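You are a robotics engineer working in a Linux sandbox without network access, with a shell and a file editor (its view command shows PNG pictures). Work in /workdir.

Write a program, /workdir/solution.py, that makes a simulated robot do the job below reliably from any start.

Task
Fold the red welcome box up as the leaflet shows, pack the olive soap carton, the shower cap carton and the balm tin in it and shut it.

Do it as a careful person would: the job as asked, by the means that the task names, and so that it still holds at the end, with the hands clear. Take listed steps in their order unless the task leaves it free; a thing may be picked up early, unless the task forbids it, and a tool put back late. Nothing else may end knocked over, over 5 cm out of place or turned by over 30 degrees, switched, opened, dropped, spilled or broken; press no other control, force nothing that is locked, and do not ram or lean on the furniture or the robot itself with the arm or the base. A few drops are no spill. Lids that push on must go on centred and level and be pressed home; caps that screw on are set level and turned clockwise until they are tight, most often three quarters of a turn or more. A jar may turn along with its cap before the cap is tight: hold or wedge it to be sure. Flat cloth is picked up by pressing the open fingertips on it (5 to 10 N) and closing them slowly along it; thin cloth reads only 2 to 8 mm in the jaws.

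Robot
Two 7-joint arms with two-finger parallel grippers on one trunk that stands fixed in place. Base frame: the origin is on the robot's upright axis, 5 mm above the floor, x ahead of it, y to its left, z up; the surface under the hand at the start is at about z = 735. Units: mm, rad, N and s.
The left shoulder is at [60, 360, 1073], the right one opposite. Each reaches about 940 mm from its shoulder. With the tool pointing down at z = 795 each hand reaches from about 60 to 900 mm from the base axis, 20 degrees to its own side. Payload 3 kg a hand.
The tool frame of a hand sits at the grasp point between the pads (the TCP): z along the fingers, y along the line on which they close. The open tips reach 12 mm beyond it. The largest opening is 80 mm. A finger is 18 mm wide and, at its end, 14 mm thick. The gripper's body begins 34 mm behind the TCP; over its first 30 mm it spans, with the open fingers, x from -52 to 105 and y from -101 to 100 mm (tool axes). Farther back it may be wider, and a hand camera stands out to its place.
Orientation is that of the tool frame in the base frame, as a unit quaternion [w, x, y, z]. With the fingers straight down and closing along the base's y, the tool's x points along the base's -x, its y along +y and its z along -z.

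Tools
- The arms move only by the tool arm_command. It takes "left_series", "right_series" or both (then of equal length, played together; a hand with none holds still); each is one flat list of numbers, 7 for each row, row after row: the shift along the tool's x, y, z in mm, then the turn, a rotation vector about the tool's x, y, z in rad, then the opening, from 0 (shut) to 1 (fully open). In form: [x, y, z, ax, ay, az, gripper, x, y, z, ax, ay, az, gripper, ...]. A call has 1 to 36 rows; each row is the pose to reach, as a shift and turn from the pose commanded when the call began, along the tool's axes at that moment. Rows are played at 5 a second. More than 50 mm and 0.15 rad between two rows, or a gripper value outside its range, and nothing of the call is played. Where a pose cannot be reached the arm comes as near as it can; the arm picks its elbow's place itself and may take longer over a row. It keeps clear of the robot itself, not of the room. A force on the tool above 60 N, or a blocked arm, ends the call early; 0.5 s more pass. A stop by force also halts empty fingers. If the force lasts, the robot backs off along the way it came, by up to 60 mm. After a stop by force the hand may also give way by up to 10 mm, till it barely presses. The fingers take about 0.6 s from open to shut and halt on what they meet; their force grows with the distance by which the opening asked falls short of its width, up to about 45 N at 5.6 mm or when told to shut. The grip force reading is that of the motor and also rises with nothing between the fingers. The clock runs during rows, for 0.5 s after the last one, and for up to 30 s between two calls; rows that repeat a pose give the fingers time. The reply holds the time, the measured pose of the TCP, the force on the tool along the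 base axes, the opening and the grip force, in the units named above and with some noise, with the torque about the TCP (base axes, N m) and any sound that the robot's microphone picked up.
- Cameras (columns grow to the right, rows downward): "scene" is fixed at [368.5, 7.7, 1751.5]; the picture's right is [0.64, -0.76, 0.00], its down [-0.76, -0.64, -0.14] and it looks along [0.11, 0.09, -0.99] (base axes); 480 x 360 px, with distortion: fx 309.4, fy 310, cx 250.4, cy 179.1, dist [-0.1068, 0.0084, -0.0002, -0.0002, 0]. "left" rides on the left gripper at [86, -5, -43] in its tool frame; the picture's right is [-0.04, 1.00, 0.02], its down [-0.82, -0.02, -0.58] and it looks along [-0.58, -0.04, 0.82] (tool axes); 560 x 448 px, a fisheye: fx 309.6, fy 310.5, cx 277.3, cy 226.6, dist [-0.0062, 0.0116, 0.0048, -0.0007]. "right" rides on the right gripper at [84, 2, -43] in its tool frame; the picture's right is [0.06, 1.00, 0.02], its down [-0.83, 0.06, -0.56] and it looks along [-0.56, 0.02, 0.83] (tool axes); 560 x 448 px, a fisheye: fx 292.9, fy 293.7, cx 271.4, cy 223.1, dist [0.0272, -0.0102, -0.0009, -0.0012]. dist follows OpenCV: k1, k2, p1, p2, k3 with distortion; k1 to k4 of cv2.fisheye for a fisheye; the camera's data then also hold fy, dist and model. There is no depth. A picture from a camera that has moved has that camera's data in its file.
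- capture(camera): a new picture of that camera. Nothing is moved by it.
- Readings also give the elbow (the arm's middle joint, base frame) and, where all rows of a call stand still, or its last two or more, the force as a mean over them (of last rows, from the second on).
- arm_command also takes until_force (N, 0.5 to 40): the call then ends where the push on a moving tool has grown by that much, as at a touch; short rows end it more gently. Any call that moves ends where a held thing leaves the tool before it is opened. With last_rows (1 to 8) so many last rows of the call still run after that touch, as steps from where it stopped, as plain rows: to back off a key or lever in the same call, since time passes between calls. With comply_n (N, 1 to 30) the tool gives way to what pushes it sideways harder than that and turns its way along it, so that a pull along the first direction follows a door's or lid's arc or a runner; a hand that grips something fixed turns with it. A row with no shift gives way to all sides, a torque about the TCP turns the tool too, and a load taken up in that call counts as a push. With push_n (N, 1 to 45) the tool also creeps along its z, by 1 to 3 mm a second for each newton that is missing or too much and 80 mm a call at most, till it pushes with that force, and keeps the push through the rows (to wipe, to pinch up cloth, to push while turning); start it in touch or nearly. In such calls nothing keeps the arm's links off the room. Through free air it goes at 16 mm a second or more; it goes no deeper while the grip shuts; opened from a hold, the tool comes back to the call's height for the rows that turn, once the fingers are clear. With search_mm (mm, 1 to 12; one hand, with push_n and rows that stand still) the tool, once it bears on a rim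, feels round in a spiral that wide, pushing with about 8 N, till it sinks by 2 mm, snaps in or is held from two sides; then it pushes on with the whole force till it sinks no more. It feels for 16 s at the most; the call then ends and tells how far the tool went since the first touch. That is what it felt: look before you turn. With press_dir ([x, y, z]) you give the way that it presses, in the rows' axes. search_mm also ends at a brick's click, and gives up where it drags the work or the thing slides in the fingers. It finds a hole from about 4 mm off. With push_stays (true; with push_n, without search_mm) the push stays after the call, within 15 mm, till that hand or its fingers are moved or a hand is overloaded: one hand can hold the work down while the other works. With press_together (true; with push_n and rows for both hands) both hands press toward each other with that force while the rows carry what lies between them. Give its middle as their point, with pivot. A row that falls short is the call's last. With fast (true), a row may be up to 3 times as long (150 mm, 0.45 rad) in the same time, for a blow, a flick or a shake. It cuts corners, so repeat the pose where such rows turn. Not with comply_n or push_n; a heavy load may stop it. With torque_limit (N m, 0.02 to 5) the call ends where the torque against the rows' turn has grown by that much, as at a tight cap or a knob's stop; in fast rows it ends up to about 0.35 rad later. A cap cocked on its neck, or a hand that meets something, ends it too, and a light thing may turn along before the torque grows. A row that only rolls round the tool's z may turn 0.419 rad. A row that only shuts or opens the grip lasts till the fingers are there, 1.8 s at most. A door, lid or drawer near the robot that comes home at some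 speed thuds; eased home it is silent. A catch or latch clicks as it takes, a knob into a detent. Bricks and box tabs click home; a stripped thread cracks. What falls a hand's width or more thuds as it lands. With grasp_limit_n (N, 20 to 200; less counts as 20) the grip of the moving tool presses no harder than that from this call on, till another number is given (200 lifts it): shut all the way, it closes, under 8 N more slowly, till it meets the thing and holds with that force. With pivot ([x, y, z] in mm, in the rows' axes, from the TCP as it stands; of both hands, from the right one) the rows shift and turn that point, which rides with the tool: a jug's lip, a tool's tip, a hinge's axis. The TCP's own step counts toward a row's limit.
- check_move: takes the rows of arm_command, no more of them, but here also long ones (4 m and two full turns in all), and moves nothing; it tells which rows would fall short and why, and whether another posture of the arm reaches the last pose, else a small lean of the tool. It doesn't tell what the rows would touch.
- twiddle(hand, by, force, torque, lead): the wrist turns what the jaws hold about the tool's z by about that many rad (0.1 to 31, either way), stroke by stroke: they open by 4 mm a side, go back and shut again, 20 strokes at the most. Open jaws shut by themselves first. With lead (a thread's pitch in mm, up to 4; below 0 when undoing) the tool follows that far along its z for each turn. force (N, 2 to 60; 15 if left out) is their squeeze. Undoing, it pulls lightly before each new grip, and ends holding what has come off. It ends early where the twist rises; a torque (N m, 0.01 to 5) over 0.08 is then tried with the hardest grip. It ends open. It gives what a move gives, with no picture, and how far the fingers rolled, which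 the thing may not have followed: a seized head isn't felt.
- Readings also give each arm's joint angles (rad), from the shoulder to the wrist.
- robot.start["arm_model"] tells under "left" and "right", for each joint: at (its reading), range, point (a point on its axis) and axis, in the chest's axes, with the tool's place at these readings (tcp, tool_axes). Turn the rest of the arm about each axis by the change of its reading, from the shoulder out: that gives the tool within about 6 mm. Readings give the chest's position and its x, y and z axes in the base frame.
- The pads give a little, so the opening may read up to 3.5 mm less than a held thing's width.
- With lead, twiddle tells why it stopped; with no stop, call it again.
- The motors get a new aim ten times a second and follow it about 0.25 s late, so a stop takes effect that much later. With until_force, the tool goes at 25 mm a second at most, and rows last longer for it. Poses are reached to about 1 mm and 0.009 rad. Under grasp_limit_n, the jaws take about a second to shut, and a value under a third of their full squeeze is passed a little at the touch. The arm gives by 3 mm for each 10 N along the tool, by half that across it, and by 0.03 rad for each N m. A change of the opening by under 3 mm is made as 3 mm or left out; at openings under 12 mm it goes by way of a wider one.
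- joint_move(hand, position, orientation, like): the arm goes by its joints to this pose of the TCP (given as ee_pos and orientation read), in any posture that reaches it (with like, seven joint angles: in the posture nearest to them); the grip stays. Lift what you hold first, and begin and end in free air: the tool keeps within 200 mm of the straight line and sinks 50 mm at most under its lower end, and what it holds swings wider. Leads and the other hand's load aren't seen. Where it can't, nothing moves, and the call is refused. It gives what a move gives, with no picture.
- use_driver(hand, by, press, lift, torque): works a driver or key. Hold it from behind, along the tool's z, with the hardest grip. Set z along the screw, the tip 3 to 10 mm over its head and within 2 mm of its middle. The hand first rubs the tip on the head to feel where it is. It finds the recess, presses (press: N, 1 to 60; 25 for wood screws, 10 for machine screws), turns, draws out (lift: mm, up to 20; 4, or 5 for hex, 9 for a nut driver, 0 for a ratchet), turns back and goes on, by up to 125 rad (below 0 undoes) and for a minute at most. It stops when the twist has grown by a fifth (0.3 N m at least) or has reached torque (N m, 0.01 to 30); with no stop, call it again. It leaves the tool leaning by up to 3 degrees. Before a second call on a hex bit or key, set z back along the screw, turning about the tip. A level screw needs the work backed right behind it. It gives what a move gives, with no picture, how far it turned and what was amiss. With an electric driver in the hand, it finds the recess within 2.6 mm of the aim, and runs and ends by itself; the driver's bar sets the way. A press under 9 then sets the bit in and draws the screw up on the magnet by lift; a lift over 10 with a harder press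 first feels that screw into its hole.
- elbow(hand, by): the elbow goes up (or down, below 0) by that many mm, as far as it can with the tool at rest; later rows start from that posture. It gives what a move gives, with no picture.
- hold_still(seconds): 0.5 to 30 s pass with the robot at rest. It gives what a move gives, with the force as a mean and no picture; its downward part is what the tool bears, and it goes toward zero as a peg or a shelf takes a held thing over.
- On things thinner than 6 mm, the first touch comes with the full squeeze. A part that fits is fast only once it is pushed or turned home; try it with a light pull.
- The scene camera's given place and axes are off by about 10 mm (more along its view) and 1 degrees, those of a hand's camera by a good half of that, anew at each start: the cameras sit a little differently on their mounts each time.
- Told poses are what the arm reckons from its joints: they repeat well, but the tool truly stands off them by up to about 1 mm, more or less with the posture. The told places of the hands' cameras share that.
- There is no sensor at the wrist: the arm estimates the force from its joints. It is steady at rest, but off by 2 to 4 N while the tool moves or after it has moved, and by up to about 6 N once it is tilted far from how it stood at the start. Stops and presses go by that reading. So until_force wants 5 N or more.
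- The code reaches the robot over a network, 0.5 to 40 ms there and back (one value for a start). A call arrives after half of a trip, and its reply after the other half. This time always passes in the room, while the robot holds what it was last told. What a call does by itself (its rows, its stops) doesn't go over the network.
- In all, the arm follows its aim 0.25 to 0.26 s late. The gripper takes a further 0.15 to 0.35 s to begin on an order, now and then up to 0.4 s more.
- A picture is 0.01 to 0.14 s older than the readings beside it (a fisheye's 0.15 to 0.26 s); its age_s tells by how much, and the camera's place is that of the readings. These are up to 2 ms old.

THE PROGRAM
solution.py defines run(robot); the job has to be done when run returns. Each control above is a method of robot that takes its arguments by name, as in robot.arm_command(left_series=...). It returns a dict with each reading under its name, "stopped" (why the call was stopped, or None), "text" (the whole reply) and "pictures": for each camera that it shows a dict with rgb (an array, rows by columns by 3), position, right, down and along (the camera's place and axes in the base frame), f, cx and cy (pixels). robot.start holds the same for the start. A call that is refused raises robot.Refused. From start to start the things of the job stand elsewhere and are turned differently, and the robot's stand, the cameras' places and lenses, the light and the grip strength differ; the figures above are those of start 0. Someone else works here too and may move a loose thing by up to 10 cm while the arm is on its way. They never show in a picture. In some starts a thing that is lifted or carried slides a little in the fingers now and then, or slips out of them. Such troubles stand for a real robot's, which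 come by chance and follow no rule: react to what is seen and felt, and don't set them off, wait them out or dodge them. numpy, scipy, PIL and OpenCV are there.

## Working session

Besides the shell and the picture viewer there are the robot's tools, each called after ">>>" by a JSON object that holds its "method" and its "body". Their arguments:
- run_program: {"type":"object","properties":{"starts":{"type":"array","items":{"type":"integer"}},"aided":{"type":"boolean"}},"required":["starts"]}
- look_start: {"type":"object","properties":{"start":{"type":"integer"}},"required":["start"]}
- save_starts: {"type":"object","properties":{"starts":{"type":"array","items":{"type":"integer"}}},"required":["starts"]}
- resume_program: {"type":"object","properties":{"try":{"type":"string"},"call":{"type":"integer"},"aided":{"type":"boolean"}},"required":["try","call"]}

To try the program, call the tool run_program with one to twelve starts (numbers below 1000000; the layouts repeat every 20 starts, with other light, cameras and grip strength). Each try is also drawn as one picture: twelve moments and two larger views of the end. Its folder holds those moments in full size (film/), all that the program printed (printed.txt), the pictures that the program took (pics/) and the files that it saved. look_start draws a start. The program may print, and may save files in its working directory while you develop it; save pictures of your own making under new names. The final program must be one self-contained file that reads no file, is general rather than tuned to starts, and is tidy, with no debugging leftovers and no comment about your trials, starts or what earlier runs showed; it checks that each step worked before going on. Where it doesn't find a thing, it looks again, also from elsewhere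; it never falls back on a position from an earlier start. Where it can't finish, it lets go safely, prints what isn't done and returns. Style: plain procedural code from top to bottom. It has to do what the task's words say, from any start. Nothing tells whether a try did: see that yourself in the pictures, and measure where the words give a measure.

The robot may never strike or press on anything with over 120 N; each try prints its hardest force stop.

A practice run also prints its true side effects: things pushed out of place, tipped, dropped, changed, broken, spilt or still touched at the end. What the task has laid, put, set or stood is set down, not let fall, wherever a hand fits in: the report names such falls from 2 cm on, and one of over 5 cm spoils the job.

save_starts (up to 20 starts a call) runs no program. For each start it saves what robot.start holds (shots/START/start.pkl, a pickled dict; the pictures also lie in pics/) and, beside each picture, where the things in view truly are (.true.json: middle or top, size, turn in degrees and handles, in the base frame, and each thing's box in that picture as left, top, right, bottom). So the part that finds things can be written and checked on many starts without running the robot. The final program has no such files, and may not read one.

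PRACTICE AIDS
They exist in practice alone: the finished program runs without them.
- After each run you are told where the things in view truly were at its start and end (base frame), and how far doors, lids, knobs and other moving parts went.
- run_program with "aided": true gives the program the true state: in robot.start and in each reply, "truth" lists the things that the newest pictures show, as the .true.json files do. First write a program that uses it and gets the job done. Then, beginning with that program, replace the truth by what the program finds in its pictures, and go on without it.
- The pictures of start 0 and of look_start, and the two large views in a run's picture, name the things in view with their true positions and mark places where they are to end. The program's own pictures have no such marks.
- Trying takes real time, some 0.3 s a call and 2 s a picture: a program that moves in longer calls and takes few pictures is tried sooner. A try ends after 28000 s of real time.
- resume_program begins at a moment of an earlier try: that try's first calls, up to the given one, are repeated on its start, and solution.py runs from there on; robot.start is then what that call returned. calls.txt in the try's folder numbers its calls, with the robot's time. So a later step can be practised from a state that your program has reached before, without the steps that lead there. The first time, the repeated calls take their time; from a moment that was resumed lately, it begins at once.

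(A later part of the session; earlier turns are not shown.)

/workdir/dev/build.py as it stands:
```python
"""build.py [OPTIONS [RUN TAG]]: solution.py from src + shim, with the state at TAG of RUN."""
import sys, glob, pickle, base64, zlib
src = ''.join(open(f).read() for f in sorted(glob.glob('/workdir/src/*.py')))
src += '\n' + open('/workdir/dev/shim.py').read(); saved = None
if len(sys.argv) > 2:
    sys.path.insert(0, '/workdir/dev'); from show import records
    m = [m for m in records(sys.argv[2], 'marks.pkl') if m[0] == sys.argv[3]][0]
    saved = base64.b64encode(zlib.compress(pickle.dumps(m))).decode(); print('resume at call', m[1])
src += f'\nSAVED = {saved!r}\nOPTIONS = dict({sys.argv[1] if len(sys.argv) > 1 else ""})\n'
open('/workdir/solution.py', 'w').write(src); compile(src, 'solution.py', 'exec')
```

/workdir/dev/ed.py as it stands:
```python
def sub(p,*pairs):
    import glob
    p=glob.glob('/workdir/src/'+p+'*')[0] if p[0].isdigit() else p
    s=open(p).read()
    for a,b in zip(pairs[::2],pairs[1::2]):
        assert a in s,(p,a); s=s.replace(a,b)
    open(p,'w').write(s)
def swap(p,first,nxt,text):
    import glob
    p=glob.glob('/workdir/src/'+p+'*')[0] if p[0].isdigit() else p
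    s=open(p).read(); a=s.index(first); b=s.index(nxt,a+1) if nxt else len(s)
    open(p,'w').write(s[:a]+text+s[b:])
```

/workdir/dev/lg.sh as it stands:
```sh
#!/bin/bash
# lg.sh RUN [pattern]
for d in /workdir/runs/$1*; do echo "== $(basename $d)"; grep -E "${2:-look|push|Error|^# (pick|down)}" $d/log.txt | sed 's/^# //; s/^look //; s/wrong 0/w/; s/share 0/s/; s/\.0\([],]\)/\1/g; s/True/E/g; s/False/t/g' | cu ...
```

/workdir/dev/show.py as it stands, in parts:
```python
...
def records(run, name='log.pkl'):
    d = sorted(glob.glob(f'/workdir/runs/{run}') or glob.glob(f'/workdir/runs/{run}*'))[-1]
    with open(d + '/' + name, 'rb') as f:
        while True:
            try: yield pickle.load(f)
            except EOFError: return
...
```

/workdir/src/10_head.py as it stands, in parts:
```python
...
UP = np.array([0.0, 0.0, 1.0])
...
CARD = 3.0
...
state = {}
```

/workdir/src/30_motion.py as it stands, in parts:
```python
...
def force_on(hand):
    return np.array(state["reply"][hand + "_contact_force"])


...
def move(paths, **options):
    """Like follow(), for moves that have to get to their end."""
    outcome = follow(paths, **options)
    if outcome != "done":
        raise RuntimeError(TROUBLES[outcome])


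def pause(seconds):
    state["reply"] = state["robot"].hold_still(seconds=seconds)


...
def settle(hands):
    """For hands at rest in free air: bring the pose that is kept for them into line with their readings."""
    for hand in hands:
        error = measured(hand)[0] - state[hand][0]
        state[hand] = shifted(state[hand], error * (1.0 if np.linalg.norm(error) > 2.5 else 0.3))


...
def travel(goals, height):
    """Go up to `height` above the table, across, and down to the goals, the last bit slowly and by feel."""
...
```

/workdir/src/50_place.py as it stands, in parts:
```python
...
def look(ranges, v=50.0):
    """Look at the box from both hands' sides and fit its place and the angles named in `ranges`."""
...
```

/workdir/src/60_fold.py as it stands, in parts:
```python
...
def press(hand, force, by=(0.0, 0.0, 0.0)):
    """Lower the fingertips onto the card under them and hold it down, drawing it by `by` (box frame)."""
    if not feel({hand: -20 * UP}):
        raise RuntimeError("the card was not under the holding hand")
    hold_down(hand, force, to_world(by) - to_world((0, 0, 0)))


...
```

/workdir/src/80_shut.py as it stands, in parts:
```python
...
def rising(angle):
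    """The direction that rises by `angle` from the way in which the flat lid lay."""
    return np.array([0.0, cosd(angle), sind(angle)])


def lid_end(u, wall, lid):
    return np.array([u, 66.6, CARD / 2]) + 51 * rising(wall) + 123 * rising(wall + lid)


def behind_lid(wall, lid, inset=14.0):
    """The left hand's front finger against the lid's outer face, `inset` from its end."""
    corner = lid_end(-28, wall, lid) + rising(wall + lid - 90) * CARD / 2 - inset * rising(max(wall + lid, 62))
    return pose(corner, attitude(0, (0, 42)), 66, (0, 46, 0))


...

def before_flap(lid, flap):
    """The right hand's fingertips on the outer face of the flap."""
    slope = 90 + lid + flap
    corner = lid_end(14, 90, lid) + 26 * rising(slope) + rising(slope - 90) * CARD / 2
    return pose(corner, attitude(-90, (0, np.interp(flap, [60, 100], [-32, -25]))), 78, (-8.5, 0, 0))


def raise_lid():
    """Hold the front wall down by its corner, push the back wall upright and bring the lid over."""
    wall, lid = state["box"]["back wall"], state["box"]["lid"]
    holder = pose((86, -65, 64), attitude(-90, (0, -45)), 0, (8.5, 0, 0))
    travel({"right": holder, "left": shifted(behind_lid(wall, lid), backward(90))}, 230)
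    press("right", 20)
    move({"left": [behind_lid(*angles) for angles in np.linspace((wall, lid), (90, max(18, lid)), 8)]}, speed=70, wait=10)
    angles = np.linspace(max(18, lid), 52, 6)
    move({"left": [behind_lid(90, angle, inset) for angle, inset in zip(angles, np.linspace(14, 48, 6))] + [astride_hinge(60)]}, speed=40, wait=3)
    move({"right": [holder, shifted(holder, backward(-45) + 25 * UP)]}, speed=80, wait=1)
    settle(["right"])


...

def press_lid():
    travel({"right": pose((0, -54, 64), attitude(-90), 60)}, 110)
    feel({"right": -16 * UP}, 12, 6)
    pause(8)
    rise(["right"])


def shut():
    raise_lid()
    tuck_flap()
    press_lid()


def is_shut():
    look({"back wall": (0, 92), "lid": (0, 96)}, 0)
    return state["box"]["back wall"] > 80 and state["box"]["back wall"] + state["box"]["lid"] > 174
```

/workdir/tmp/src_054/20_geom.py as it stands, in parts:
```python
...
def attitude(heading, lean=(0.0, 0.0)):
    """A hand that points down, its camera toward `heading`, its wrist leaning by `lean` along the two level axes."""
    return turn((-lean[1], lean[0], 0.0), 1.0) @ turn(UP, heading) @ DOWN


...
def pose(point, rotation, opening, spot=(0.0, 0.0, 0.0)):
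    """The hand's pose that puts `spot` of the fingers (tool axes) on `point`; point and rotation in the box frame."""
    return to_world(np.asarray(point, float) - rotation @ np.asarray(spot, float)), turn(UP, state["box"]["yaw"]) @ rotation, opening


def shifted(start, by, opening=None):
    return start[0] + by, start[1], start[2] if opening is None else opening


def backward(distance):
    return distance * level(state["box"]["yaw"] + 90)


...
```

>>> {"method": "run_program", "body": {"starts": [75,54,57,58,59,60], "aided": true}}

```text
start 75: the program ran to its end; ended at 865 s after 400 calls; force stops 0; side effects: none; picture: runs/066_start75/film.png
truly, at the start (base frame, mm): red welcome box middle [671.0, 201.0, 732.0], turned 120.0 degrees; olive soap carton middle [601.0, -223.0, 744.0], turned 107.0 degrees; red welcome box inside top [670.0, 200.0, 733.0], turned 120.0 degrees; shower cap carton middle [521.0, -228.0, 743.0], turned 121.0 degrees; balm tin middle [660.0, -186.0, 744.0], turned 142.0 degrees; toiletries tray middle [604.0, -207.0, 736.0], turned -78.0 degrees; red welcome box back wall middle [592.0, 154.0, 732.0], turned to -0.0 degrees (shut 90.0, open 0.0); red welcome box lid middle [517.0, 110.0, 732.0], turned to -0.0 degrees (shut 90.0, open 0.0); red welcome box right back ear middle [535.0, 251.0, 732.0], turned to 0.0 degrees (shut 90.0, open 0.0); red welcome box right lid wing middle [463.0, 195.0, 732.0], turned to 0.0 degrees (shut 90.0, open 0.0); red welcome box right side middle [614.0, 298.0, 732.0], turned to 0.0 degrees (shut 90.0, open 0.0); red welcome box lid flap middle [446.0, 68.0, 732.0], turned to 0.0 degrees (shut 90.0, open 0.0); red welcome box left back ear middle [649.0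, 58.0, 732.0], turned to 0.0 degrees (shut 90.0, open 0.0); red welcome box left lid wing middle [565.0, 21.0, 732.0], turned to 0.0 degrees (shut 90.0, open 0.0); red welcome box left side middle [728.0, 104.0, 732.0], turned to -0.0 degrees (shut 90.0, open 0.0); fire extinguisher middle [764.0, -468.0, 899.0], turned 169.0 degrees
truly, at the end (base frame, mm): red welcome box right back ear middle [616.0, 98.0, 757.0], turned to 89.5 degrees (shut 90.0, open 0.0); red welcome box left side middle [473.0, 32.0, 757.0], turned to 89.7 degrees (shut 90.0, open 0.0); red welcome box left lid wing middle [477.0, 37.0, 761.0], turned to 89.6 degrees (shut 90.0, open 0.0); red welcome box wall top middle [560.0, -30.0, 783.0], turned to 89.9 degrees (shut 90.0, open 0.0); red welcome box right lid wing middle [641.0, 40.0, 761.0], turned to 89.5 degrees (shut 90.0, open 0.0); red welcome box right side middle [646.0, 35.0, 757.0], turned to 90.3 degrees (shut 90.0, open 0.0); red welcome box back wall middle [558.0, 101.0, 757.0], turned to 87.7 degrees (shut 90.0, open 0.0); red welcome box lid middle [559.0, 41.0, 780.0], turned to 94.9 degrees (shut 90.0, open 0.0); red welcome box front wall middle [560.0, -33.0, 757.0], turned to 89.4 degrees (shut 90.0, open 0.0); red welcome box inner wall middle [560.0, -26.0, 757.0], turned to 89.3 degrees (shut 90.0, open 0.0); red welcome box lid flap middle [560.0, -21.0, 756.0], turned to 84.8 degrees (shut 90.0, open 0.0); toiletries tray middle [605.0, -207.0, 736.0], turned -78.0 degrees; box leaflet middle [967.0, -61.0, 863.0], turned -95.0 degrees
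truly, parts that move: red welcome box back wall turns from 90 (shut) to 0 (open) degrees: -0 at the start, -0.4 to 90.5 on the way, 87.7 at the end; red welcome box lid turns from 90 (shut) to 0 (open) degrees: -0 at the start, -0.7 to 94.9 on the way, 94.9 at the end; red welcome box right back ear turns from 90 (shut) to 0 (open) degrees: 0 at the start, -10.4 to 153.9 on the way, 89.5 at the end; red welcome box right lid wing turns from 90 (shut) to 0 (open) degrees: 0 at the start, 0 to 153.2 on the way, 89.5 at the end; red welcome box right side turns from 90 (shut) to 0 (open) degrees: 0 at the start, -0.1 to 139.6 on the way, 90.3 at the end; red welcome box lid flap turns from 90 (shut) to 0 (open) degrees: 0 at the start, 0 to 115.7 on the way, 84.8 at the end; red welcome box left back ear turns from 90 (shut) to 0 (open) degrees: 0 at the start, -12.3 to 151.7 on the way, 89.4 at the end; red welcome box left lid wing turns from 90 (shut) to 0 (open) degrees: 0 at the start, 0 to 153.5 on the way, 89.6 at the end
Trouble when trying to crease the back wall: the held thing slipped out
Not yet done: crease the back wall

start 54: the program ran to its end; ended at 843 s after 407 calls; force stops 0; side effects: none; picture: runs/066_start54/film.png
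truly, at the start (base frame, mm): red welcome box middle [589.0, 214.0, 735.0], turned 15.0 degrees; olive soap carton middle [486.0, -213.0, 748.0], turned -138.0 degrees; red welcome box inside top [588.0, 215.0, 737.0], turned 15.0 degrees; shower cap carton middle [558.0, -147.0, 747.0], turned -138.0 degrees; balm tin middle [596.0, -80.0, 747.0], turned -62.0 degrees; toiletries tray middle [546.0, -157.0, 740.0], turned -38.0 degrees; red welcome box back wall middle [565.0, 303.0, 735.0], turned to -0.0 degrees (shut 90.0, open 0.0); red welcome box right back ear middle [673.0, 332.0, 735.0], turned to 0.0 degrees (shut 90.0, open 0.0); red welcome box lid middle [542.0, 387.0, 735.0], turned to -0.0 degrees (shut 90.0, open 0.0); red welcome box right lid wing middle [639.0, 416.0, 735.0], turned to 0.0 degrees (shut 90.0, open 0.0); red welcome box right side middle [697.0, 243.0, 735.0], turned to -0.0 degrees (shut 90.0, open 0.0); red welcome box left back ear middle [457.0, 273.0, 735.0], turned to 0.0 degrees (shut 90.0, open 0.0); red welcome box left lid wing middle [444.0, 364.0, 735.0], turned to 0.0 degrees (shut 90.0, open 0.0); red welcome box left side middle [480.0, 185.0, 735.0], turned to -0.0 degrees (shut 90.0, open 0.0); red welcome box lid flap middle [521.0, 467.0, 735.0], turned to 0.0 degrees (shut 90.0, open 0.0); red welcome box left front ear middle [505.0, 95.0, 735.0], turned to -0.0 degrees (shut 90.0, open 0.0)
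truly, at the end (base frame, mm): red welcome box left lid wing middle [471.0, 73.0, 766.0], turned to 89.7 degrees (shut 90.0, open 0.0); red welcome box left side middle [466.0, 71.0, 761.0], turned to 89.3 degrees (shut 90.0, open 0.0); red welcome box wall top middle [554.0, 9.0, 786.0], turned to 88.2 degrees (shut 90.0, open 0.0); red welcome box right lid wing middle [635.0, 77.0, 766.0], turned to 89.6 degrees (shut 90.0, open 0.0); red welcome box right side middle [639.0, 74.0, 761.0], turned to 90.1 degrees (shut 90.0, open 0.0); red welcome box back wall middle [552.0, 139.0, 761.0], turned to 89.6 degrees (shut 90.0, open 0.0); red welcome box lid middle [553.0, 78.0, 785.0], turned to 91.5 degrees (shut 90.0, open 0.0); red welcome box lid flap middle [554.0, 16.0, 763.0], turned to 88.6 degrees (shut 90.0, open 0.0); red welcome box front wall middle [554.0, 5.0, 761.0], turned to 89.4 degrees (shut 90.0, open 0.0); red welcome box inner wall middle [554.0, 13.0, 761.0], turned to 91.0 degrees (shut 90.0, open 0.0); toiletries tray middle [546.0, -157.0, 740.0], turned -38.0 degrees; box leaflet middle [936.0, 22.0, 866.0], turned -104.0 degrees; yellow t-shirt middle [843.0, 565.0, 761.0], its own corners (two of the hem, then the upper outer ends) [[782.0, 590.0, 735.0], [800.0, 500.0, 735.0], [827.0, 469.0, 735.0], [809.0, 651.0, 735.0]], the middle of its top edge [939.0, 532.0, 735.0], 20% lying open
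truly, parts that move: red welcome box back wall turns from 90 (shut) to 0 (open) degrees: -0 at the start, -0.8 to 90.5 on the way, 89.6 at the end; red welcome box right back ear turns from 90 (shut) to 0 (open) degrees: 0 at the start, -11.7 to 153.5 on the way, 89.6 at the end; red welcome box lid turns from 90 (shut) to 0 (open) degrees: -0 at the start, -0.4 to 91.5 on the way, 91.5 at the end; red welcome box right lid wing turns from 90 (shut) to 0 (open) degrees: 0 at the start, 0 to 153.2 on the way, 89.6 at the end; red welcome box right side turns from 90 (shut) to 0 (open) degrees: -0 at the start, -0 to 140.2 on the way, 90.1 at the end; red welcome box left back ear turns from 90 (shut) to 0 (open) degrees: 0 at the start, -10.5 to 152.5 on the way, 89.6 at the end; red welcome box left lid wing turns from 90 (shut) to 0 (open) degrees: 0 at the start, 0 to 153.3 on the way, 89.7 at the end; red welcome box left side turns from 90 (shut) to 0 (open) degrees: -0 at the start, -0 to 139.6 on the way, 89.3 at the end

start 57: the program ran to its end; ended at 836 s after 385 calls; force stops 0; side effects: shower cap carton was let fall 4 cm into its place; picture: runs/066_start57/film.png
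truly, at the start (base frame, mm): red welcome box middle [519.0, 93.0, 735.0], turned 27.0 degrees; olive soap carton middle [540.0, -169.0, 747.0], turned -122.0 degrees; red welcome box inside top [519.0, 94.0, 736.0], turned 27.0 degrees; shower cap carton middle [556.0, -250.0, 747.0], turned -154.0 degrees; balm tin middle [564.0, -320.0, 747.0], turned 75.0 degrees; fire extinguisher middle [668.0, -548.0, 900.0], turned 172.0 degrees; red welcome box front wall middle [561.0, 11.0, 735.0], turned to -0.0 degrees (shut 90.0, open 0.0); red welcome box right side middle [619.0, 144.0, 735.0], turned to -0.0 degrees (shut 90.0, open 0.0); toiletries tray middle [567.0, -232.0, 740.0], turned -173.0 degrees; red welcome box back wall middle [478.0, 175.0, 735.0], turned to -0.0 degrees (shut 90.0, open 0.0); red welcome box wall top middle [574.0, -15.0, 735.0], turned to -0.0 degrees (shut 90.0, open 0.0); red welcome box right front ear middle [661.0, 61.0, 735.0], turned to -0.0 degrees (shut 90.0, open 0.0); red welcome box left side middle [419.0, 42.0, 735.0], turned to -0.0 degrees (shut 90.0, open 0.0); red welcome box right back ear middle [578.0, 225.0, 735.0], turned to 0.0 degrees (shut 90.0, open 0.0); red welcome box inner wall middle [587.0, -41.0, 735.0], turned to 0.0 degrees (shut 90.0, open 0.0); red welcome box left front ear middle [461.0, -40.0, 735.0], turned to -0.0 degrees (shut 90.0, open 0.0)
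truly, at the end (base frame, mm): red welcome box right back ear middle [602.0, 110.0, 760.0], turned to 89.5 degrees (shut 90.0, open 0.0); red welcome box left lid wing middle [463.0, 50.0, 766.0], turned to 89.7 degrees (shut 90.0, open 0.0); red welcome box left side middle [458.0, 46.0, 760.0], turned to 89.4 degrees (shut 90.0, open 0.0); red welcome box wall top middle [545.0, -17.0, 786.0], turned to 89.1 degrees (shut 90.0, open 0.0); red welcome box right lid wing middle [627.0, 52.0, 766.0], turned to 90.2 degrees (shut 90.0, open 0.0); red welcome box right side middle [631.0, 47.0, 760.0], turned to 90.0 degrees (shut 90.0, open 0.0); red welcome box back wall middle [544.0, 114.0, 760.0], turned to 87.6 degrees (shut 90.0, open 0.0); red welcome box lid middle [545.0, 53.0, 785.0], turned to 93.3 degrees (shut 90.0, open 0.0); red welcome box lid flap middle [545.0, -9.0, 763.0], turned to 86.2 degrees (shut 90.0, open 0.0); red welcome box front wall middle [545.0, -20.0, 760.0], turned to 89.4 degrees (shut 90.0, open 0.0); red welcome box inner wall middle [545.0, -13.0, 761.0], turned to 90.2 degrees (shut 90.0, open 0.0); box leaflet middle [842.0, -53.0, 866.0], turned -104.0 degrees; toiletries tray middle [567.0, -232.0, 740.0], turned -173.0 degrees; yellow t-shirt middle [806.0, 432.0, 761.0], its own corners (two of the hem, then the upper outer ends) [[746.0, 458.0, 735.0], [762.0, 368.0, 735.0], [789.0, 337.0, 734.0], [774.0, 519.0, 734.0]], the middle of its top edge [902.0, 397.0, 735.0], 20% lying open
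truly, parts that move: red welcome box front wall turns from 90 (shut) to 0 (open) degrees: -0 at the start, -0 to 91.4 on the way, 89.4 at the end; red welcome box right side turns from 90 (shut) to 0 (open) degrees: -0 at the start, -0 to 140.6 on the way, 90 at the end; red welcome box back wall turns from 90 (shut) to 0 (open) degrees: -0 at the start, -0.5 to 90.5 on the way, 87.6 at the end; red welcome box wall top turns from 90 (shut) to 0 (open) degrees: -0 at the start, -0 to 98.3 on the way, 89.1 at the end; red welcome box right front ear turns from 90 (shut) to 0 (open) degrees: -0 at the start, -12.6 to 152.7 on the way, 89.6 at the end; red welcome box left side turns from 90 (shut) to 0 (open) degrees: -0 at the start, -0 to 138.8 on the way, 89.4 at the end; red welcome box right back ear turns from 90 (shut) to 0 (open) degrees: 0 at the start, -12.5 to 152.4 on the way, 89.5 at the end; red welcome box inner wall turns from 90 (shut) to 0 (open) degrees: 0 at the start, 0 to 108 on the way, 90.2 at the end

start 58: the program ran to its end; ended at 923 s after 439 calls; force stops 0; side effects: none; picture: runs/066_start58/film.png
truly, at the start (base frame, mm): red welcome box middle [567.0, 247.0, 741.0], turned 164.0 degrees; olive soap carton middle [529.0, -200.0, 753.0], turned 131.0 degrees; red welcome box inside top [567.0, 245.0, 742.0], turned 164.0 degrees; shower cap carton middle [634.0, -197.0, 752.0], turned -31.0 degrees; balm tin middle [459.0, -164.0, 751.0], turned 43.0 degrees; red welcome box front wall middle [593.0, 336.0, 741.0], turned to -0.0 degrees (shut 90.0, open 0.0); red welcome box wall top middle [601.0, 363.0, 741.0], turned to -0.0 degrees (shut 90.0, open 0.0); red welcome box inner wall middle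 [609.0, 391.0, 741.0], turned to -0.0 degrees (shut 90.0, open 0.0); red welcome box right front ear middle [485.0, 367.0, 741.0], turned to -0.0 degrees (shut 90.0, open 0.0); red welcome box right side middle [460.0, 278.0, 741.0], turned to -0.0 degrees (shut 90.0, open 0.0); red welcome box left front ear middle [701.0, 305.0, 741.0], turned to -0.0 degrees (shut 90.0, open 0.0); toiletries tray middle [549.0, -189.0, 745.0], turned 72.0 degrees; red welcome box left side middle [675.0, 216.0, 741.0], turned to -0.0 degrees (shut 90.0, open 0.0); red welcome box back wall middle [542.0, 158.0, 741.0], turned to -0.0 degrees (shut 90.0, open 0.0); red welcome box right back ear middle [434.0, 190.0, 741.0], turned to 0.0 degrees (shut 90.0, open 0.0); red welcome box left back ear middle [650.0, 128.0, 741.0], turned to 0.0 degrees (shut 90.0, open 0.0)
truly, at the end (base frame, mm): red welcome box middle [542.0, 49.0, 741.0], turned 1.0 degrees; shower cap carton middle [490.0, 44.0, 751.0], turned -89.0 degrees; red welcome box right back ear middle [598.0, 113.0, 765.0], turned to 89.5 degrees (shut 90.0, open 0.0); red welcome box left lid wing middle [460.0, 50.0, 777.0], turned to 88.5 degrees (shut 90.0, open 0.0); red welcome box right lid wing middle [624.0, 54.0, 777.0], turned to 88.5 degrees (shut 90.0, open 0.0); red welcome box left side middle [456.0, 47.0, 766.0], turned to 91.4 degrees (shut 90.0, open 0.0); red welcome box lid flap middle [544.0, -25.0, 792.0], turned to 25.5 degrees (shut 90.0, open 0.0); red welcome box wall top middle [544.0, -15.0, 792.0], turned to 88.9 degrees (shut 90.0, open 0.0); red welcome box right side middle [628.0, 51.0, 766.0], turned to 91.4 degrees (shut 90.0, open 0.0); red welcome box lid middle [542.0, 56.0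, 796.0], turned to 88.8 degrees (shut 90.0, open 0.0); red welcome box back wall middle [541.0, 116.0, 766.0], turned to 87.2 degrees (shut 90.0, open 0.0); red welcome box front wall middle [544.0, -18.0, 766.0], turned to 89.5 degrees (shut 90.0, open 0.0); toiletries tray middle [550.0, -189.0, 745.0], turned 72.0 degrees; box leaflet middle [930.0, 33.0, 872.0], turned -88.0 degrees; yellow t-shirt middle [760.0, 563.0, 767.0], its own corners (two of the hem, then the upper outer ends) [[697.0, 578.0, 741.0], [729.0, 493.0, 741.0], [761.0, 467.0, 740.0], [713.0, 643.0, 740.0]], the middle of its top edge [861.0, 547.0, 741.0], 20% lying open
truly, parts that move: red welcome box front wall turns from 90 (shut) to 0 (open) degrees: -0 at the start, -0 to 91.4 on the way, 89.5 at the end; red welcome box wall top turns from 90 (shut) to 0 (open) degrees: -0 at the start, -0.3 to 97.9 on the way, 88.9 at the end; red welcome box inner wall turns from 90 (shut) to 0 (open) degrees: -0 at the start, -0.1 to 110.1 on the way, 90.3 at the end; red welcome box right front ear turns from 90 (shut) to 0 (open) degrees: -0 at the start, -12.9 to 151.2 on the way, 89.6 at the end; red welcome box right side turns from 90 (shut) to 0 (open) degrees: -0 at the start, -0 to 140.8 on the way, 91.4 at the end; red welcome box left front ear turns from 90 (shut) to 0 (open) degrees: -0 at the start, -11.4 to 153.8 on the way, 89.6 at the end; red welcome box left side turns from 90 (shut) to 0 (open) degrees: -0 at the start, -0 to 140.1 on the way, 91.4 at the end; red welcome box back wall turns from 90 (shut) to 0 (open) degrees: -0 at the start, -0.7 to 90.5 on the way, 87.2 at the end
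Not yet done: shut the lid

start 59: the program ran to its end; ended at 843 s after 390 calls; force stops 0; side effects: none; picture: runs/066_start59/film.png
truly, at the start (base frame, mm): red welcome box middle [542.0, 196.0, 750.0], turned 162.0 degrees; olive soap carton middle [581.0, -197.0, 763.0], turned 48.0 degrees; red welcome box inside top [541.0, 195.0, 751.0], turned 162.0 degrees; shower cap carton middle [511.0, -219.0, 761.0], turned 120.0 degrees; balm tin middle [673.0, -175.0, 762.0], turned -20.0 degrees; toiletries tray middle [587.0, -179.0, 754.0], turned -79.0 degrees; red welcome box right side middle [435.0, 230.0, 750.0], turned to -0.0 degrees (shut 90.0, open 0.0); red welcome box back wall middle [514.0, 108.0, 750.0], turned to -0.0 degrees (shut 90.0, open 0.0); red welcome box front wall middle [570.0, 284.0, 750.0], turned to -0.0 degrees (shut 90.0, open 0.0); red welcome box right back ear middle [407.0, 143.0, 750.0], turned to 0.0 degrees (shut 90.0, open 0.0); red welcome box right front ear middle [463.0, 318.0, 750.0], turned to -0.0 degrees (shut 90.0, open 0.0); red welcome box wall top middle [578.0, 312.0, 750.0], turned to -0.0 degrees (shut 90.0, open 0.0); red welcome box left side middle [648.0, 162.0, 750.0], turned to -0.0 degrees (shut 90.0, open 0.0); red welcome box inner wall middle [587.0, 339.0, 750.0], turned to -0.0 degrees (shut 90.0, open 0.0); fire extinguisher middle [819.0, -438.0, 916.0], turned -172.0 degrees; red welcome box left back ear middle [620.0, 75.0, 750.0], turned to 0.0 degrees (shut 90.0, open 0.0)
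truly, at the end (base frame, mm): red welcome box right back ear middle [601.0, 112.0, 775.0], turned to 89.5 degrees (shut 90.0, open 0.0); red welcome box left side middle [458.0, 46.0, 775.0], turned to 89.8 degrees (shut 90.0, open 0.0); red welcome box left lid wing middle [462.0, 51.0, 778.0], turned to 89.2 degrees (shut 90.0, open 0.0); red welcome box wall top middle [546.0, -16.0, 801.0], turned to 89.0 degrees (shut 90.0, open 0.0); red welcome box right lid wing middle [627.0, 54.0, 778.0], turned to 89.8 degrees (shut 90.0, open 0.0); red welcome box right side middle [631.0, 49.0, 775.0], turned to 90.3 degrees (shut 90.0, open 0.0); box leaflet middle [821.0, 153.0, 881.0], turned -89.0 degrees; red welcome box back wall middle [544.0, 115.0, 775.0], turned to 87.7 degrees (shut 90.0, open 0.0); red welcome box lid middle [545.0, 55.0, 797.0], turned to 95.4 degrees (shut 90.0, open 0.0); red welcome box front wall middle [546.0, -19.0, 775.0], turned to 89.4 degrees (shut 90.0, open 0.0); red welcome box inner wall middle [546.0, -12.0, 776.0], turned to 90.2 degrees (shut 90.0, open 0.0); red welcome box lid flap middle [546.0, -7.0, 773.0], turned to 84.3 degrees (shut 90.0, open 0.0); toiletries tray middle [587.0, -179.0, 754.0], turned -79.0 degrees; yellow t-shirt middle [688.0, 540.0, 776.0], its own corners (two of the hem, then the upper outer ends) [[623.0, 550.0, 750.0], [663.0, 467.0, 750.0], [697.0, 444.0, 749.0], [634.0, 616.0, 749.0]], the middle of its top edge [790.0, 533.0, 750.0], 20% lying open
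truly, parts that move: red welcome box right side turns from 90 (shut) to 0 (open) degrees: -0 at the start, -0 to 141.1 on the way, 90.3 at the end; red welcome box back wall turns from 90 (shut) to 0 (open) degrees: -0 at the start, -0.4 to 90.6 on the way, 87.7 at the end; red welcome box front wall turns from 90 (shut) to 0 (open) degrees: -0 at the start, -0 to 91.3 on the way, 89.4 at the end; red welcome box right back ear turns from 90 (shut) to 0 (open) degrees: 0 at the start, -13.5 to 154.8 on the way, 89.5 at the end; red welcome box right front ear turns from 90 (shut) to 0 (open) degrees: -0 at the start, -13.6 to 152.9 on the way, 89.6 at the end; red welcome box wall top turns from 90 (shut) to 0 (open) degrees: -0 at the start, -0.4 to 97.5 on the way, 89 at the end; red welcome box left side turns from 90 (shut) to 0 (open) degrees: -0 at the start, -0 to 141.2 on the way, 89.8 at the end; red welcome box inner wall turns from 90 (shut) to 0 (open) degrees: -0 at the start, -0.1 to 110.4 on the way, 90.2 at the end

start 60: the program ran to its end; ended at 877 s after 415 calls; force stops 0; side effects: none; picture: runs/066_start60/film.png
truly, at the start (base frame, mm): red welcome box middle [495.0, 364.0, 736.0], turned -160.0 degrees; olive soap carton middle [521.0, -55.0, 750.0], turned 176.0 degrees; red welcome box inside top [496.0, 363.0, 738.0], turned -160.0 degrees; shower cap carton middle [558.0, -138.0, 748.0], turned 170.0 degrees; balm tin middle [443.0, -22.0, 748.0], turned 136.0 degrees; red welcome box right side middle [390.0, 325.0, 736.0], turned to -0.0 degrees (shut 90.0, open 0.0); red welcome box front wall middle [463.0, 451.0, 736.0], turned to -0.0 degrees (shut 90.0, open 0.0); red welcome box right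 front ear middle [358.0, 412.0, 736.0], turned to -0.0 degrees (shut 90.0, open 0.0); red welcome box back wall middle [527.0, 278.0, 736.0], turned to -0.0 degrees (shut 90.0, open 0.0); red welcome box wall top middle [453.0, 478.0, 736.0], turned to -0.0 degrees (shut 90.0, open 0.0); red welcome box right back ear middle [422.0, 239.0, 736.0], turned to 0.0 degrees (shut 90.0, open 0.0); red welcome box inner wall middle [443.0, 505.0, 736.0], turned to -0.0 degrees (shut 90.0, open 0.0); red welcome box left side middle [600.0, 404.0, 736.0], turned to -0.0 degrees (shut 90.0, open 0.0); red welcome box left front ear middle [568.0, 490.0, 736.0], turned to -0.0 degrees (shut 90.0, open 0.0); red welcome box left back ear middle [632.0, 318.0, 736.0], turned to 0.0 degrees (shut 90.0, open 0.0); fire extinguisher middle [817.0, -223.0, 902.0], turned -167.0 degrees
truly, at the end (base frame, mm): red welcome box wall top middle [476.0, 96.0, 787.0], turned to 88.9 degrees (shut 90.0, open 0.0); red welcome box left lid wing middle [405.0, 176.0, 767.0], turned to 89.3 degrees (shut 90.0, open 0.0); red welcome box left side middle [400.0, 172.0, 762.0], turned to 89.4 degrees (shut 90.0, open 0.0); red welcome box back wall middle [497.0, 226.0, 762.0], turned to 87.6 degrees (shut 90.0, open 0.0); red welcome box front wall middle [475.0, 93.0, 762.0], turned to 89.4 degrees (shut 90.0, open 0.0); red welcome box right lid wing middle [568.0, 150.0, 767.0], turned to 90.3 degrees (shut 90.0, open 0.0); red welcome box lid flap middle [477.0, 104.0, 764.0], turned to 86.2 degrees (shut 90.0, open 0.0); red welcome box inner wall middle [477.0, 100.0, 762.0], turned to 90.5 degrees (shut 90.0, open 0.0); red welcome box lid middle [487.0, 166.0, 786.0], turned to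 93.4 degrees (shut 90.0, open 0.0); red welcome box right side middle [571.0, 145.0, 762.0], turned to 90.3 degrees (shut 90.0, open 0.0); toiletries tray middle [506.0, -62.0, 741.0], turned 38.0 degrees; box leaflet middle [861.0, 265.0, 867.0], turned -73.0 degrees
truly, parts that move: red welcome box right side turns from 90 (shut) to 0 (open) degrees: -0 at the start, -0 to 140.5 on the way, 90.3 at the end; red welcome box front wall turns from 90 (shut) to 0 (open) degrees: -0 at the start, -0.6 to 91.4 on the way, 89.4 at the end; red welcome box right front ear turns from 90 (shut) to 0 (open) degrees: -0 at the start, -12.4 to 151.1 on the way, 89.6 at the end; red welcome box back wall turns from 90 (shut) to 0 (open) degrees: -0 at the start, -0.6 to 90.5 on the way, 87.6 at the end; red welcome box wall top turns from 90 (shut) to 0 (open) degrees: -0 at the start, -0 to 97.6 on the way, 88.9 at the end; red welcome box right back ear turns from 90 (shut) to 0 (open) degrees: 0 at the start, -12.3 to 154.7 on the way, 89.5 at the end; red welcome box inner wall turns from 90 (shut) to 0 (open) degrees: -0 at the start, -0 to 108.7 on the way, 90.5 at the end; red welcome box left side turns from 90 (shut) to 0 (open) degrees: -0 at the start, -0 to 140.8 on the way, 89.4 at the end
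```

```bash
cd /workdir && bash dev/lg.sh 066_start58 '^# |Error' | grep -v inhand | tail -24; bash dev/lg.sh 066_start57 '^# |Error' | grep -A16 'pack show$'; bash dev/lg.sh 066_start75 '^# |Error' | grep -A7 'fold_back$'
```

```text
pick {'place': [631.8, -197.5], 'heading': 238.2, 'width': 59.2, 'opening': 77.2, 'room': 9, 'height': 13.1}
down [-51.6   1.8  12.3] 59.8
pack show w.077 s.87 0.87 x=541(-1,-1) y=52(-1,-1) yaw=0(0,0) BW=38(0,0)
lies oliv [1. 1.]
lies show [1. 1.]
362 pack balm
item oliv 20.2 [537.6, 54.1, 91.3, 56.6, 35.9, 18.3]
item show 20.5 [491.9, 53.9, 92.5, 57.5, 39, 17]
item balm 1.6 [459.8, -164.7, 15294.5, 43.1, 43.1, 17.9]
item oliv 116.5 [528, -40.5, -37.3, 61.5, 18.7, 36.7]
item show 145.0 [505.8, 73.7, 100.1, 37.9, 30.3, 13.3]
item balm 1.2 [458.7, -163.1, -31022.6, 43.9, 43.9, 18]
pick {'place': [458.7, -163.1], 'heading': 177.4, 'width': 43.9, 'opening': 61.9, 'room': 9, 'height': 11.6}
down [49.5  1.1 10.6] 42.6
pack balm w.077 s.88 0.88 x=541(-1,-1) y=52(-1,-2) yaw=0(0,0) BW=38(0,0)
lies oliv [1. 1.]
lies show [1. 1.]
lies balm [1.   0.98]
388 shut
shut w.100 s.42 0.63 x=541(-1,-1) y=51(0,0) yaw=0(0,0) BW=51(+37,+1) LID=48(+42,0)
NoneType: None
413 shut+
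shut+ w.056 s.73 0.67 x=542(-2,-2) y=49(+2,-2) yaw=1(-1,0) BW=87(+1,-1) LID=89(+2,+2)
439 end
286 pack show
item oliv 19.6 [538.5, 55.1, 92.2, 58.1, 38, 18.5]
item show 3.9 [555.3, -250.6, 26.2, 60.2, 39.4, 17.7]
item balm 11.1 [564.2, -322.4, -3130.1, 40.6, 40.6, 17.7]
item oliv 128.6 [719.1, -385.7, 5, 68.4, 40.2, 19]
item show 2.8 [554.8, -248.3, 25.9, 60, 39.1, 17.8]
item balm 3.4 [563.9, -321.2, 54403.9, 42.2, 42.2, 17.9]
pick {'place': [554.8, -248.3], 'heading': 115.9, 'width': 60, 'opening': 78, 'room': 9, 'height': 13.7}
inhand 3388 [ 4.2 -0.5 -5. ] 80.0 0.0
inhand 2436 [16.6  1.1 -5. ] 61.9 0.0
inhand 3461 [ 4.8  0.2 -5. ] 61.9 0.1
inhand 2422 [16.5  0.7 -5. ] 60.9 0.0
inhand 3485 [ 4.3  0.  -5. ] 60.9 0.2
inhand 3444 [ 5.  -0.1 -5. ] 60.1 0.2
down [-51.5   1.9  20.5] 60.1
pack show w.074 s.87 0.87 x=543(-1,-1) y=51(-2,-1) yaw=0 BW=37(0,0)
lies oliv [1. 1.]
167 fold_back
place back (np.float64(100.00242348247508), np.float64(566.0), np.float64(108.0), -10)
Traceback (most recent call last):
RuntimeError: the held thing slipped out
fold_back w.009 s.13 0.87 x=574(-8,-1) y=190(-82,-1) yaw=-14(+4,0) BW=22(-22,-1)
NoneType: None
186 fold_back+
```

```bash
cd /workdir && python3 dev/show.py 066_start58 388-439 | cut -c1-210; python3 dev/show.py 066_start57 shut | cut -c1-210 | head -24
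```

```text
== shut
389 t794 L(-28.4,321.8,84.0)F(1,0,-1)w65.9 R(85.6,-59.9,89.6)F(-1,-1,0)w0.0 box(1,2,0,0) S+90 S-89 FE+90 FE-90 BE+86 BE-85 FW89 WT89 IW90 BW38 W+90 W-90 FL65
390 t795 L(-28.5,321.6,63.5)F(3,0,-2) R(86.6,-59.9,69.8)F(0,1,-1)
391 t798 R(85.9,-59.8,59.1)F(1,-1,-2) STOP 
392 t799 R(87.7,-58.9,58.7)F(-3,-3,22) box(2,1,0,0)
393 t801 R(87.7,-59.8,58.8)F(-1,-1,20) box(2,2,0,0)
394 t808 L(-29.8,67.9,125.8)F(0,1,-2) r(88.1,-60.2,58.7)F(0,-2,20) box(1,0,1,0) BE-90 BW90 LID17
395 t811 L(-30.0,42.1,72.2)F(-4,1,25)w62.7 r(88.1,-59.7,58.7)F(2,-1,20) LID52
396 t813 l(-29.9,42.1,72.2)F(-5,1,26) R(85.8,-104.2,84.3)F(0,1,-3) BE+90
397 t814 l(-29.8,42.2,72.0)F(-3,2,27)w62.4 R(13.9,-98.0,104.0)F(1,0,-1)w78.4
398 t816 l(-29.6,42.5,72.0)F(-2,2,25) R(13.5,-53.6,84.9)F(2,-3,0) FL109
399 t820 L(-29.0,37.7,64.3)F(-2,3,27)w63.4 R(14.0,-61.7,56.2)F(1,-4,4) LID68 FL106
400 t822 l(-28.9,37.5,64.3)F(-2,2,26)w63.6 R(13.1,-150.5,95.4)F(1,1,0) FL66
401 t824 L(-28.8,34.8,57.2)F(-1,2,24) LID82 FL55
402 t830 l(-28.6,34.9,57.2)F(-1,2,24)w64.8 box(1,0,0,0)
403 t833 L(-28.4,185.9,198.0)F(1,-3,0)w65.9 box(2,13,-1,11) LID48 FL52
404 t835 R(0.2,-53.9,83.7)F(1,-1,1)w60.3 box(2,8,0,10) BE-87
405 t836 R(0.1,-53.9,63.7)F(1,-1,1) box(1,6,0,9) BE+87
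406 t840 R(0.2,-53.5,54.3)F(1,0,-1) box(2,0,0,0) BW51 STOP 
407 t848
408 t850 R(0.3,-54.1,124.2)F(0,0,0) box(1,0,0,0)
409 t853 L(105.0,105.6,169.6)F(1,0,0)w79.9 R(-123.0,-85.5,170.1)F(1,-1,1)w79.9
410 t854
411 t855
== shut+
414 t860 L(-28.7,204.9,137.4)F(1,0,-1)w65.9 R(86.0,-59.5,89.5)F(1,1,0)w0.0
415 t862 L(-28.3,204.3,118.0)F(1,1,0) R(85.8,-59.2,70.3)F(2,1,0)
416 t864 R(85.9,-59.5,60.7)F(0,0,0) STOP 
417 t865 R(87.4,-58.7,60.1)F(-6,-1,21) box(2,0,0,1)
418 t867 R(86.3,-59.1,60.1)F(-5,0,20) box(2,0,0,0)
419 t872 L(-28.8,25.6,104.5)F(-5,19,21)w68.5 r(87.0,-61.6,60.0)F(-2,-5,19) box(1,-3,1,0) S+92 BE-128 FW90 BW78 LID56
420 t875 L(-28.3,41.1,81.6)F(-1,3,44)w69.0 r(87.3,-59.3,60.1)F(-1,-1,19) box(1,-2,1,0) S-92 BE-112 BW81 LID59 W+96 W-96
421 t878 l(-28.1,41.6,77.9)F(0,2,40)w61.6 R(85.9,-104.3,83.8)F(1,1,-1) box(2,-2,1,0) BE+99 BE-99 BW82 LID60 W+97 W-97
422 t879 l(-28.1,41.8,77.7)F(0,2,39)w61.3 R(14.2,-97.9,103.0)F(1,1,0)w77.7 BE+92 BE-93
423 t882 l(-27.9,43.8,77.8)F(-1,8,38)w61.6 R(14.9,-56.9,81.9)F(3,-9,-5) box(2,-2,1,1) BE-89 W-95 FL70
424 t885 L(-27.8,39.5,72.1)F(-5,17,39)w67.3 R(15.4,-64.8,55.9)F(0,-11,1) box(2,-2,1,0) FW89 BW84 LID67 W-93 FL75
425 t887 l(-27.6,37.3,66.9)F(2,4,30)w63.8 R(14.1,-150.4,94.3)F(0,0,0) BE+90 BW86 LID71 W+90 W-90 FL52
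426 t889 L(-27.4,33.3,59.3)F(1,1,27)w65.0 BW87 LID84
427 t895 l(-27.6,33.3,59.3)F(1,0,27)
428 t898 L(-28.9,185.9,197.2)F(1,-1,-3)w66.4
429 t901 R(0.3,-53.5,83.9)F(2,-2,-1)w59.6
430 t902 R(0.5,-54.7,65.4)F(-1,-3,4)w59.4 LID88 W+89 W-89 FL38
431 t905 R(0.4,-55.3,58.5)F(0,0,4)w59.5 LID91 FL8 STOP 
432 t914
433 t915 R(0.3,-53.7,127.5)F(1,-1,0) LID89 FL26
434 t918 L(106.3,103.7,169.6)F(1,0,-1)w79.9 R(-123.8,-84.5,169.3)F(-1,0,-1)w79.7
435 t919
436 t922
437 t923
== shut
360 t772 L(-27.9,324.1,81.5)F(-1,0,2)w65.7 R(86.6,-59.5,90.3)F(3,1,0)w0.0 box(1,2,0,0) S+90 S-89 FE+90 FE-90 BE+86 BE-86 FW89 WT89 IW90 BW37 W+90 W-90 FL66
361 t773 L(-28.7,324.0,61.6)F(-1,-1,1) R(86.3,-58.8,70.5)F(3,2,1)
362 t776 R(87.0,-58.7,58.9)F(2,1,1) STOP 
363 t777 R(87.6,-58.4,58.0)F(-1,1,19) box(1,2,1,0)
364 t779 R(87.6,-58.4,58.0)F(1,2,21) box(1,2,0,0)
365 t786 L(-29.4,68.8,126.2)F(0,1,0) r(87.9,-58.9,58.0)F(1,1,21) box(1,1,1,0) BE-90 BW90 LID17
366 t789 L(-29.3,43.0,64.0)F(0,-1,3) r(88.0,-58.7,58.0)F(1,1,21) LID57
367 t791 R(86.2,-103.7,84.5)F(1,2,-2) BE+90
368 t792 R(13.9,-97.4,103.9)F(1,1,1)w78.3 box(1,-1,1,0)
369 t795 R(14.1,-53.4,85.1)F(1,-3,0) box(2,2,1,0) FL107
370 t798 L(-28.9,38.6,56.6)F(-1,2,3) R(14.6,-60.9,55.6)F(3,-4,2) box(2,1,0,0) LID74 FL104
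371 t800 R(13.7,-150.5,94.8)F(3,1,1) box(2,0,0,0) BW89 LID75 FL98
372 t802 L(-29.0,36.0,48.4)F(-1,-1,2) box(2,-3,1,0) BW88 LID92 FL88
373 t809
374 t812 L(-28.4,186.5,198.8)F(-1,-2,0) box(2,-4,1,0)
375 t814 R(0.1,-54.6,83.6)F(3,-1,0)w60.5 box(2,-3,1,0)
376 t815 R(0.4,-54.2,63.8)F(1,-1,1)
377 t818 R(0.8,-53.6,52.0)F(2,-1,9) LID93 FL86
378 t827 r(0.8,-53.5,52.0)F(2,-1,9)
379 t828 R(-0.4,-53.9,118.3)F(3,0,0)
380 t831 L(105.5,106.6,169.6)F(1,-3,0)w79.8 R(-123.1,-85.9,169.4)F(3,-2,1)w80.0
381 t833
382 t835
```

```bash
cd /workdir && python3 - <<'E'
import sys; sys.path.insert(0,'dev')
from ed import *
swap('80','def behind_lid','def before_flap','''def behind_lid(wall, lid, inset=14.0, opening=66.0):
    """The left hand's front finger against the lid's outer face, `inset` from its end."""
    corner = lid_end(-28, wall, lid) + rising(wall + lid - 90) * CARD / 2 - inset * rising(max(wall + lid, 62))
    return pose(corner, attitude(0, (0, 42)), opening, (0, opening / 2 + 13, 0))


def astride_hinge(lid, behind=0.0, opening=66.0):
    """The left hand with one finger behind the upright back wall and the other on the lid."""
    return pose((-28, 68.5 + behind, 42), attitude(0, (0, 99 - lid)), opening, (0, -opening / 2, 0))


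''')
swap('80','def raise_lid','def press_lid','''def lid_must_be_free():
    if np.linalg.norm(force_on("left")) > 18:
        raise RuntimeError("the lid is jammed")


def raise_lid():
    """Hold the front wall down by its corner, push the back wall upright and bring the lid over.

    A lid whose hinge is already creased would fold before the wall, so it is pushed at the hinge and not at its end.
    """
    wall, lid = state["box"]["back wall"], state["box"]["lid"]
    if lid < 30:
        upright = [behind_lid(*stage) for stage in np.linspace((wall, lid), (90, 18), 8)]
        over = [behind_lid(90, *stage) for stage in np.linspace((18, 14, 66), (52, 48, 80), 5)]
    else:
        upright = [astride_hinge(60, behind, 0) for behind in (40, 10)]
        over = [astride_hinge(60, *stage) for stage in np.linspace((10, 14), (0, 66), 10)]
    holder = pose((86, -65, 64), attitude(-90, (0, -45)), 0, (8.5, 0, 0))
    travel({"right": holder, "left": shifted(upright[0], backward(90))}, 230)
    press("right", 20)
    move({"left": upright}, speed=70, wait=10)
    move({"left": over + [astride_hinge(60)]}, speed=40, wait=3)
    move({"right": [holder, shifted(holder, backward(-45) + 25 * UP)]}, speed=80, wait=1)
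    settle(["right"])
    lid_must_be_free()


def tuck_flap():
    """Bend the flap in, lower the lid till the flap is behind the front wall, and press it home."""
    move({"right": [shifted(before_flap(60, 45), backward(-25))]})
    move({"right": [before_flap(60, flap) for flap in range(45, 112, 11)]}, speed=30)
    angles = np.linspace(60, 75, 6)
    move({"left": [astride_hinge(angle) for angle in angles], "right": [before_flap(angle, min(115, 182 - angle)) for angle in angles]}, speed=15)
    lid_must_be_free()
    move({"right": [shifted(state["right"], backward(-90) + 40 * UP)]}, speed=80)
    move({"left": [astride_hinge(angle) for angle in (80, 85, 89)]}, speed=15, spin=10)
    pause(6)
    move({"left": [shifted(state["left"], backward(10) + 10 * UP), shifted(state["left"], backward(150) + 150 * UP)]}, speed=100)
    state["box"].update({"back wall": 88.0, "lid": 91.0, "flap": 90.0})


''')
swap('80','def shut():',None,'''def shut():
    if state["box"]["back wall"] + state["box"]["lid"] < 155:
        raise_lid()
        tuck_flap()
    if state["box"]["flap"] > 70:
        press_lid()


def is_shut():
    look({"back wall": (0, 92), "lid": (0, 96), "flap": (0, 100)}, 0)
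    box = state["box"]
    return box["back wall"] > 80 and box["back wall"] + box["lid"] > 174 and box["flap"] > 70


''')
E
python3 dev/build.py "tolerate=8" 066_start58 'shut+'
python3 - <<'E'
import sys; sys.path.insert(0,'/workdir/dev')
from show import records
import numpy as np
for r in records('066_start57','log.pkl'):
    if r['tag']=='pack show' and 'right_ee_pos' in r and r['n']>312:
        t=[o for o in r.get('truth',[]) if o['name']=='shower cap carton']
        print(r['n'],round(r['t']),r['right_ee_pos'],r['right_gripper_width'],r['right_gripper_force'],r['stopped'],t and (t[0]['centre'],t[0]['tilt'],t[0]['yaw']))
E
grep -h "^# inhand" runs/06[36]*/log.txt | awk '{print $(NF-1), $NF}' | tr '\n' ';' | cut -c1-1500
```

```text
resume at call 413
313 686 [555.1, -248.1, 771.6] 60.9 0.1 None ([556.0, -249.0, 747.0], 0, -154.0)
314 687 [555.2, -248.2, 771.5] 60.9 0.0 None ([556.0, -249.0, 747.0], 0, -154.0)
316 688 [555.2, -248.4, 759.8] 60.9 0.1 None ([556.0, -249.0, 747.0], 0, -154.0)
317 690 [555.2, -248.4, 759.8] 60.9 0.2 None ([556.0, -249.0, 747.0], 0, -154.0)
319 691 [555.2, -248.4, 759.8] 65.9 0.1 None ([556.0, -249.0, 747.0], 0, -154.0)
320 692 [555.2, -248.4, 759.8] 60.1 0.4 None ([556.0, -249.0, 747.0], 0, -154.0)
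321 694 [554.9, -248.7, 771.7] 60.1 0.1 None ([555.0, -250.0, 758.0], 0, -154.0)
322 695 [555.0, -248.8, 771.6] 60.1 0.2 None ([556.0, -250.0, 758.0], 0, -154.0)
324 696 [554.6, -248.4, 821.0] 60.1 0.4 None ([555.0, -250.0, 808.0], 0, -154.0)
325 700 [490.3, 51.8, 823.0] 60.1 0.3 None ([492.0, 52.0, 810.0], 0, -90.0)
326 702 [491.0, 51.4, 785.0] 60.1 0.0 None ([491.0, 51.0, 745.0], 0, -90.0)
327 706 [490.9, 51.6, 766.4] 60.1 0.0 stopped in row 15 (right hand): the force on the tool changed by as much as was asked; the commanded pose now lies on the row's line, as far along as the tool got ([491.0, 51.0, 745.0], 0, -90.0)
328 707 [490.9, 51.5, 766.3] 68.0 0.0 None ([491.0, 51.0, 745.0], 0, -90.0)
329 709 [490.3, 51.3, 866.0] 68.0 0.0 None ([491.0, 51.0, 745.0], 0, -90.0)
330 714 [419.7, 43.8, 965.7] 80.0 0.1 None ([491.0, 51.0, 745.0], 0, -90.0)
331 715 [419.7, 43.8, 965.6] 80.0 0.1 None ([491.0, 51.0, 745.0], 0, -90.0)
69.9 0.1;80.0 0.1;61.9 0.0;61.9 0.0;61.0 0.2;61.0 0.1;60.0 0.0;60.0 0.1;59.9 3.1;80.0 0.2;62.0 0.1;62.0 0.0;61.0 0.1;61.0 0.0;60.0 0.1;60.0 0.1;59.6 2.4;80.1 0.0;61.9 0.0;61.9 0.2;60.9 0.1;60.9 0.1;60.2 0.5;80.0 0.0;62.0 0.0;62.0 0.0;61.0 0.0;61.0 0.0;60.0 0.0;79.9 0.0;61.9 0.1;61.9 0.4;60.9 0.0;60.9 0.1;59.8 0.4;79.9 0.0;76.9 0.2;62.0 0.1;62.0 0.1;61.1 0.0;61.1 0.1;60.1 1.0;69.7 0.1;62.6 0.1;62.6 0.1;61.6 0.1;61.6 0.0;60.5 0.0;60.5 0.1;59.8 0.8;80.0 0.0;61.9 0.0;61.9 0.1;60.9 0.0;60.9 0.2;60.1 0.2;77.0 0.0;62.0 0.0;62.0 0.0;61.0 0.0;61.0 0.0;60.1 0.0;60.1 0.1;59.8 1.7;76.8 0.1;61.8 0.1;61.8 0.1;60.8 0.1;60.8 0.0;60.2 0.2;79.6 0.1;62.6 0.1;62.6 0.1;61.5 0.0;61.5 0.1;60.5 0.0;60.5 0.0;59.8 1.7;77.0 0.1;62.1 0.0;62.1 0.1;61.0 0.1;61.0 0.1;60.0 0.2;
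```

>>> {"method": "resume_program", "body": {"try": "066_start58", "call": 413, "aided": true}}

```text
start 58: the simulator could not run this start; take another
```

```bash
cd /workdir && ls runs | tail -3; python3 - <<'E'
import sys; sys.path.insert(0,'/workdir/dev')
from show import records
import numpy as np
for r in records('066_start75','log.pkl'):
    if r['tag']=='fold_back' and 'left_ee_pos' in r and 171<r['n']<180:
        t=[o for o in r.get('truth',[]) if o['name']=='red welcome box']
        print(r['n'],round(r['t'],1),r['kw'],r['left_ee_pos'],r['left_gripper_width'],r['left_gripper_force'],r['left_contact_force'],r['stopped'],t and (t[0]['centre'],t[0]['tilt'],t[0]['yaw']))
E
```

```text
066_start59
066_start60
066_start75
172 369.4 {'left_series': 4, 'until_force': 15} [671.1, 144.4, 798.6] 43.9 0.0 [1.7, -0.3, 0.5] None ([570.0, 156.0, 732.0], 0, 25.0)
173 371.6 {'left_series': 8, 'until_force': 15} [662.0, 163.6, 769.5] 43.9 0.1 [0.7, -0.8, 0.1] None ([570.0, 156.0, 732.0], 0, 25.0)
174 373.5 {'left_series': 3, 'grasp_limit_n': 200} [662.0, 163.5, 769.7] 3.0 31.0 [1.0, -1.0, 0.5] None ([569.0, 155.0, 732.0], 0, 25.0)
175 377.3 {'left_series': 16} [645.7, 62.3, 769.4] 2.8 31.0 [-0.3, 0.5, -0.3] None ([566.0, 109.0, 732.0], 0, -10.0)
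176 382.0 {'left_series': 24} [666.4, 177.6, 835.2] 0.0 24.4 [0.4, -1.8, 2.4] stopped in row 21 (left hand): the held thing left the tool; the commanded pose is now the measured one ([574.0, 190.0, 732.0], 0, -14.0)
177 383.1 {'right_series': 3} [666.4, 177.6, 835.2] 0.0 24.6 [0.4, -1.7, 2.2] None ([574.0, 190.0, 732.0], 0, -14.0)
178 384.2 {'right_series': 3} [666.4, 177.6, 835.2] 0.0 24.2 [0.4, -1.6, 2.2] None ([574.0, 190.0, 732.0], 0, -14.0)
179 386.2 {'left_series': 3} [666.4, 177.7, 835.2] 29.9 0.1 [0.3, -1.8, 2.3] None ([574.0, 190.0, 732.0], 0, -14.0)
```

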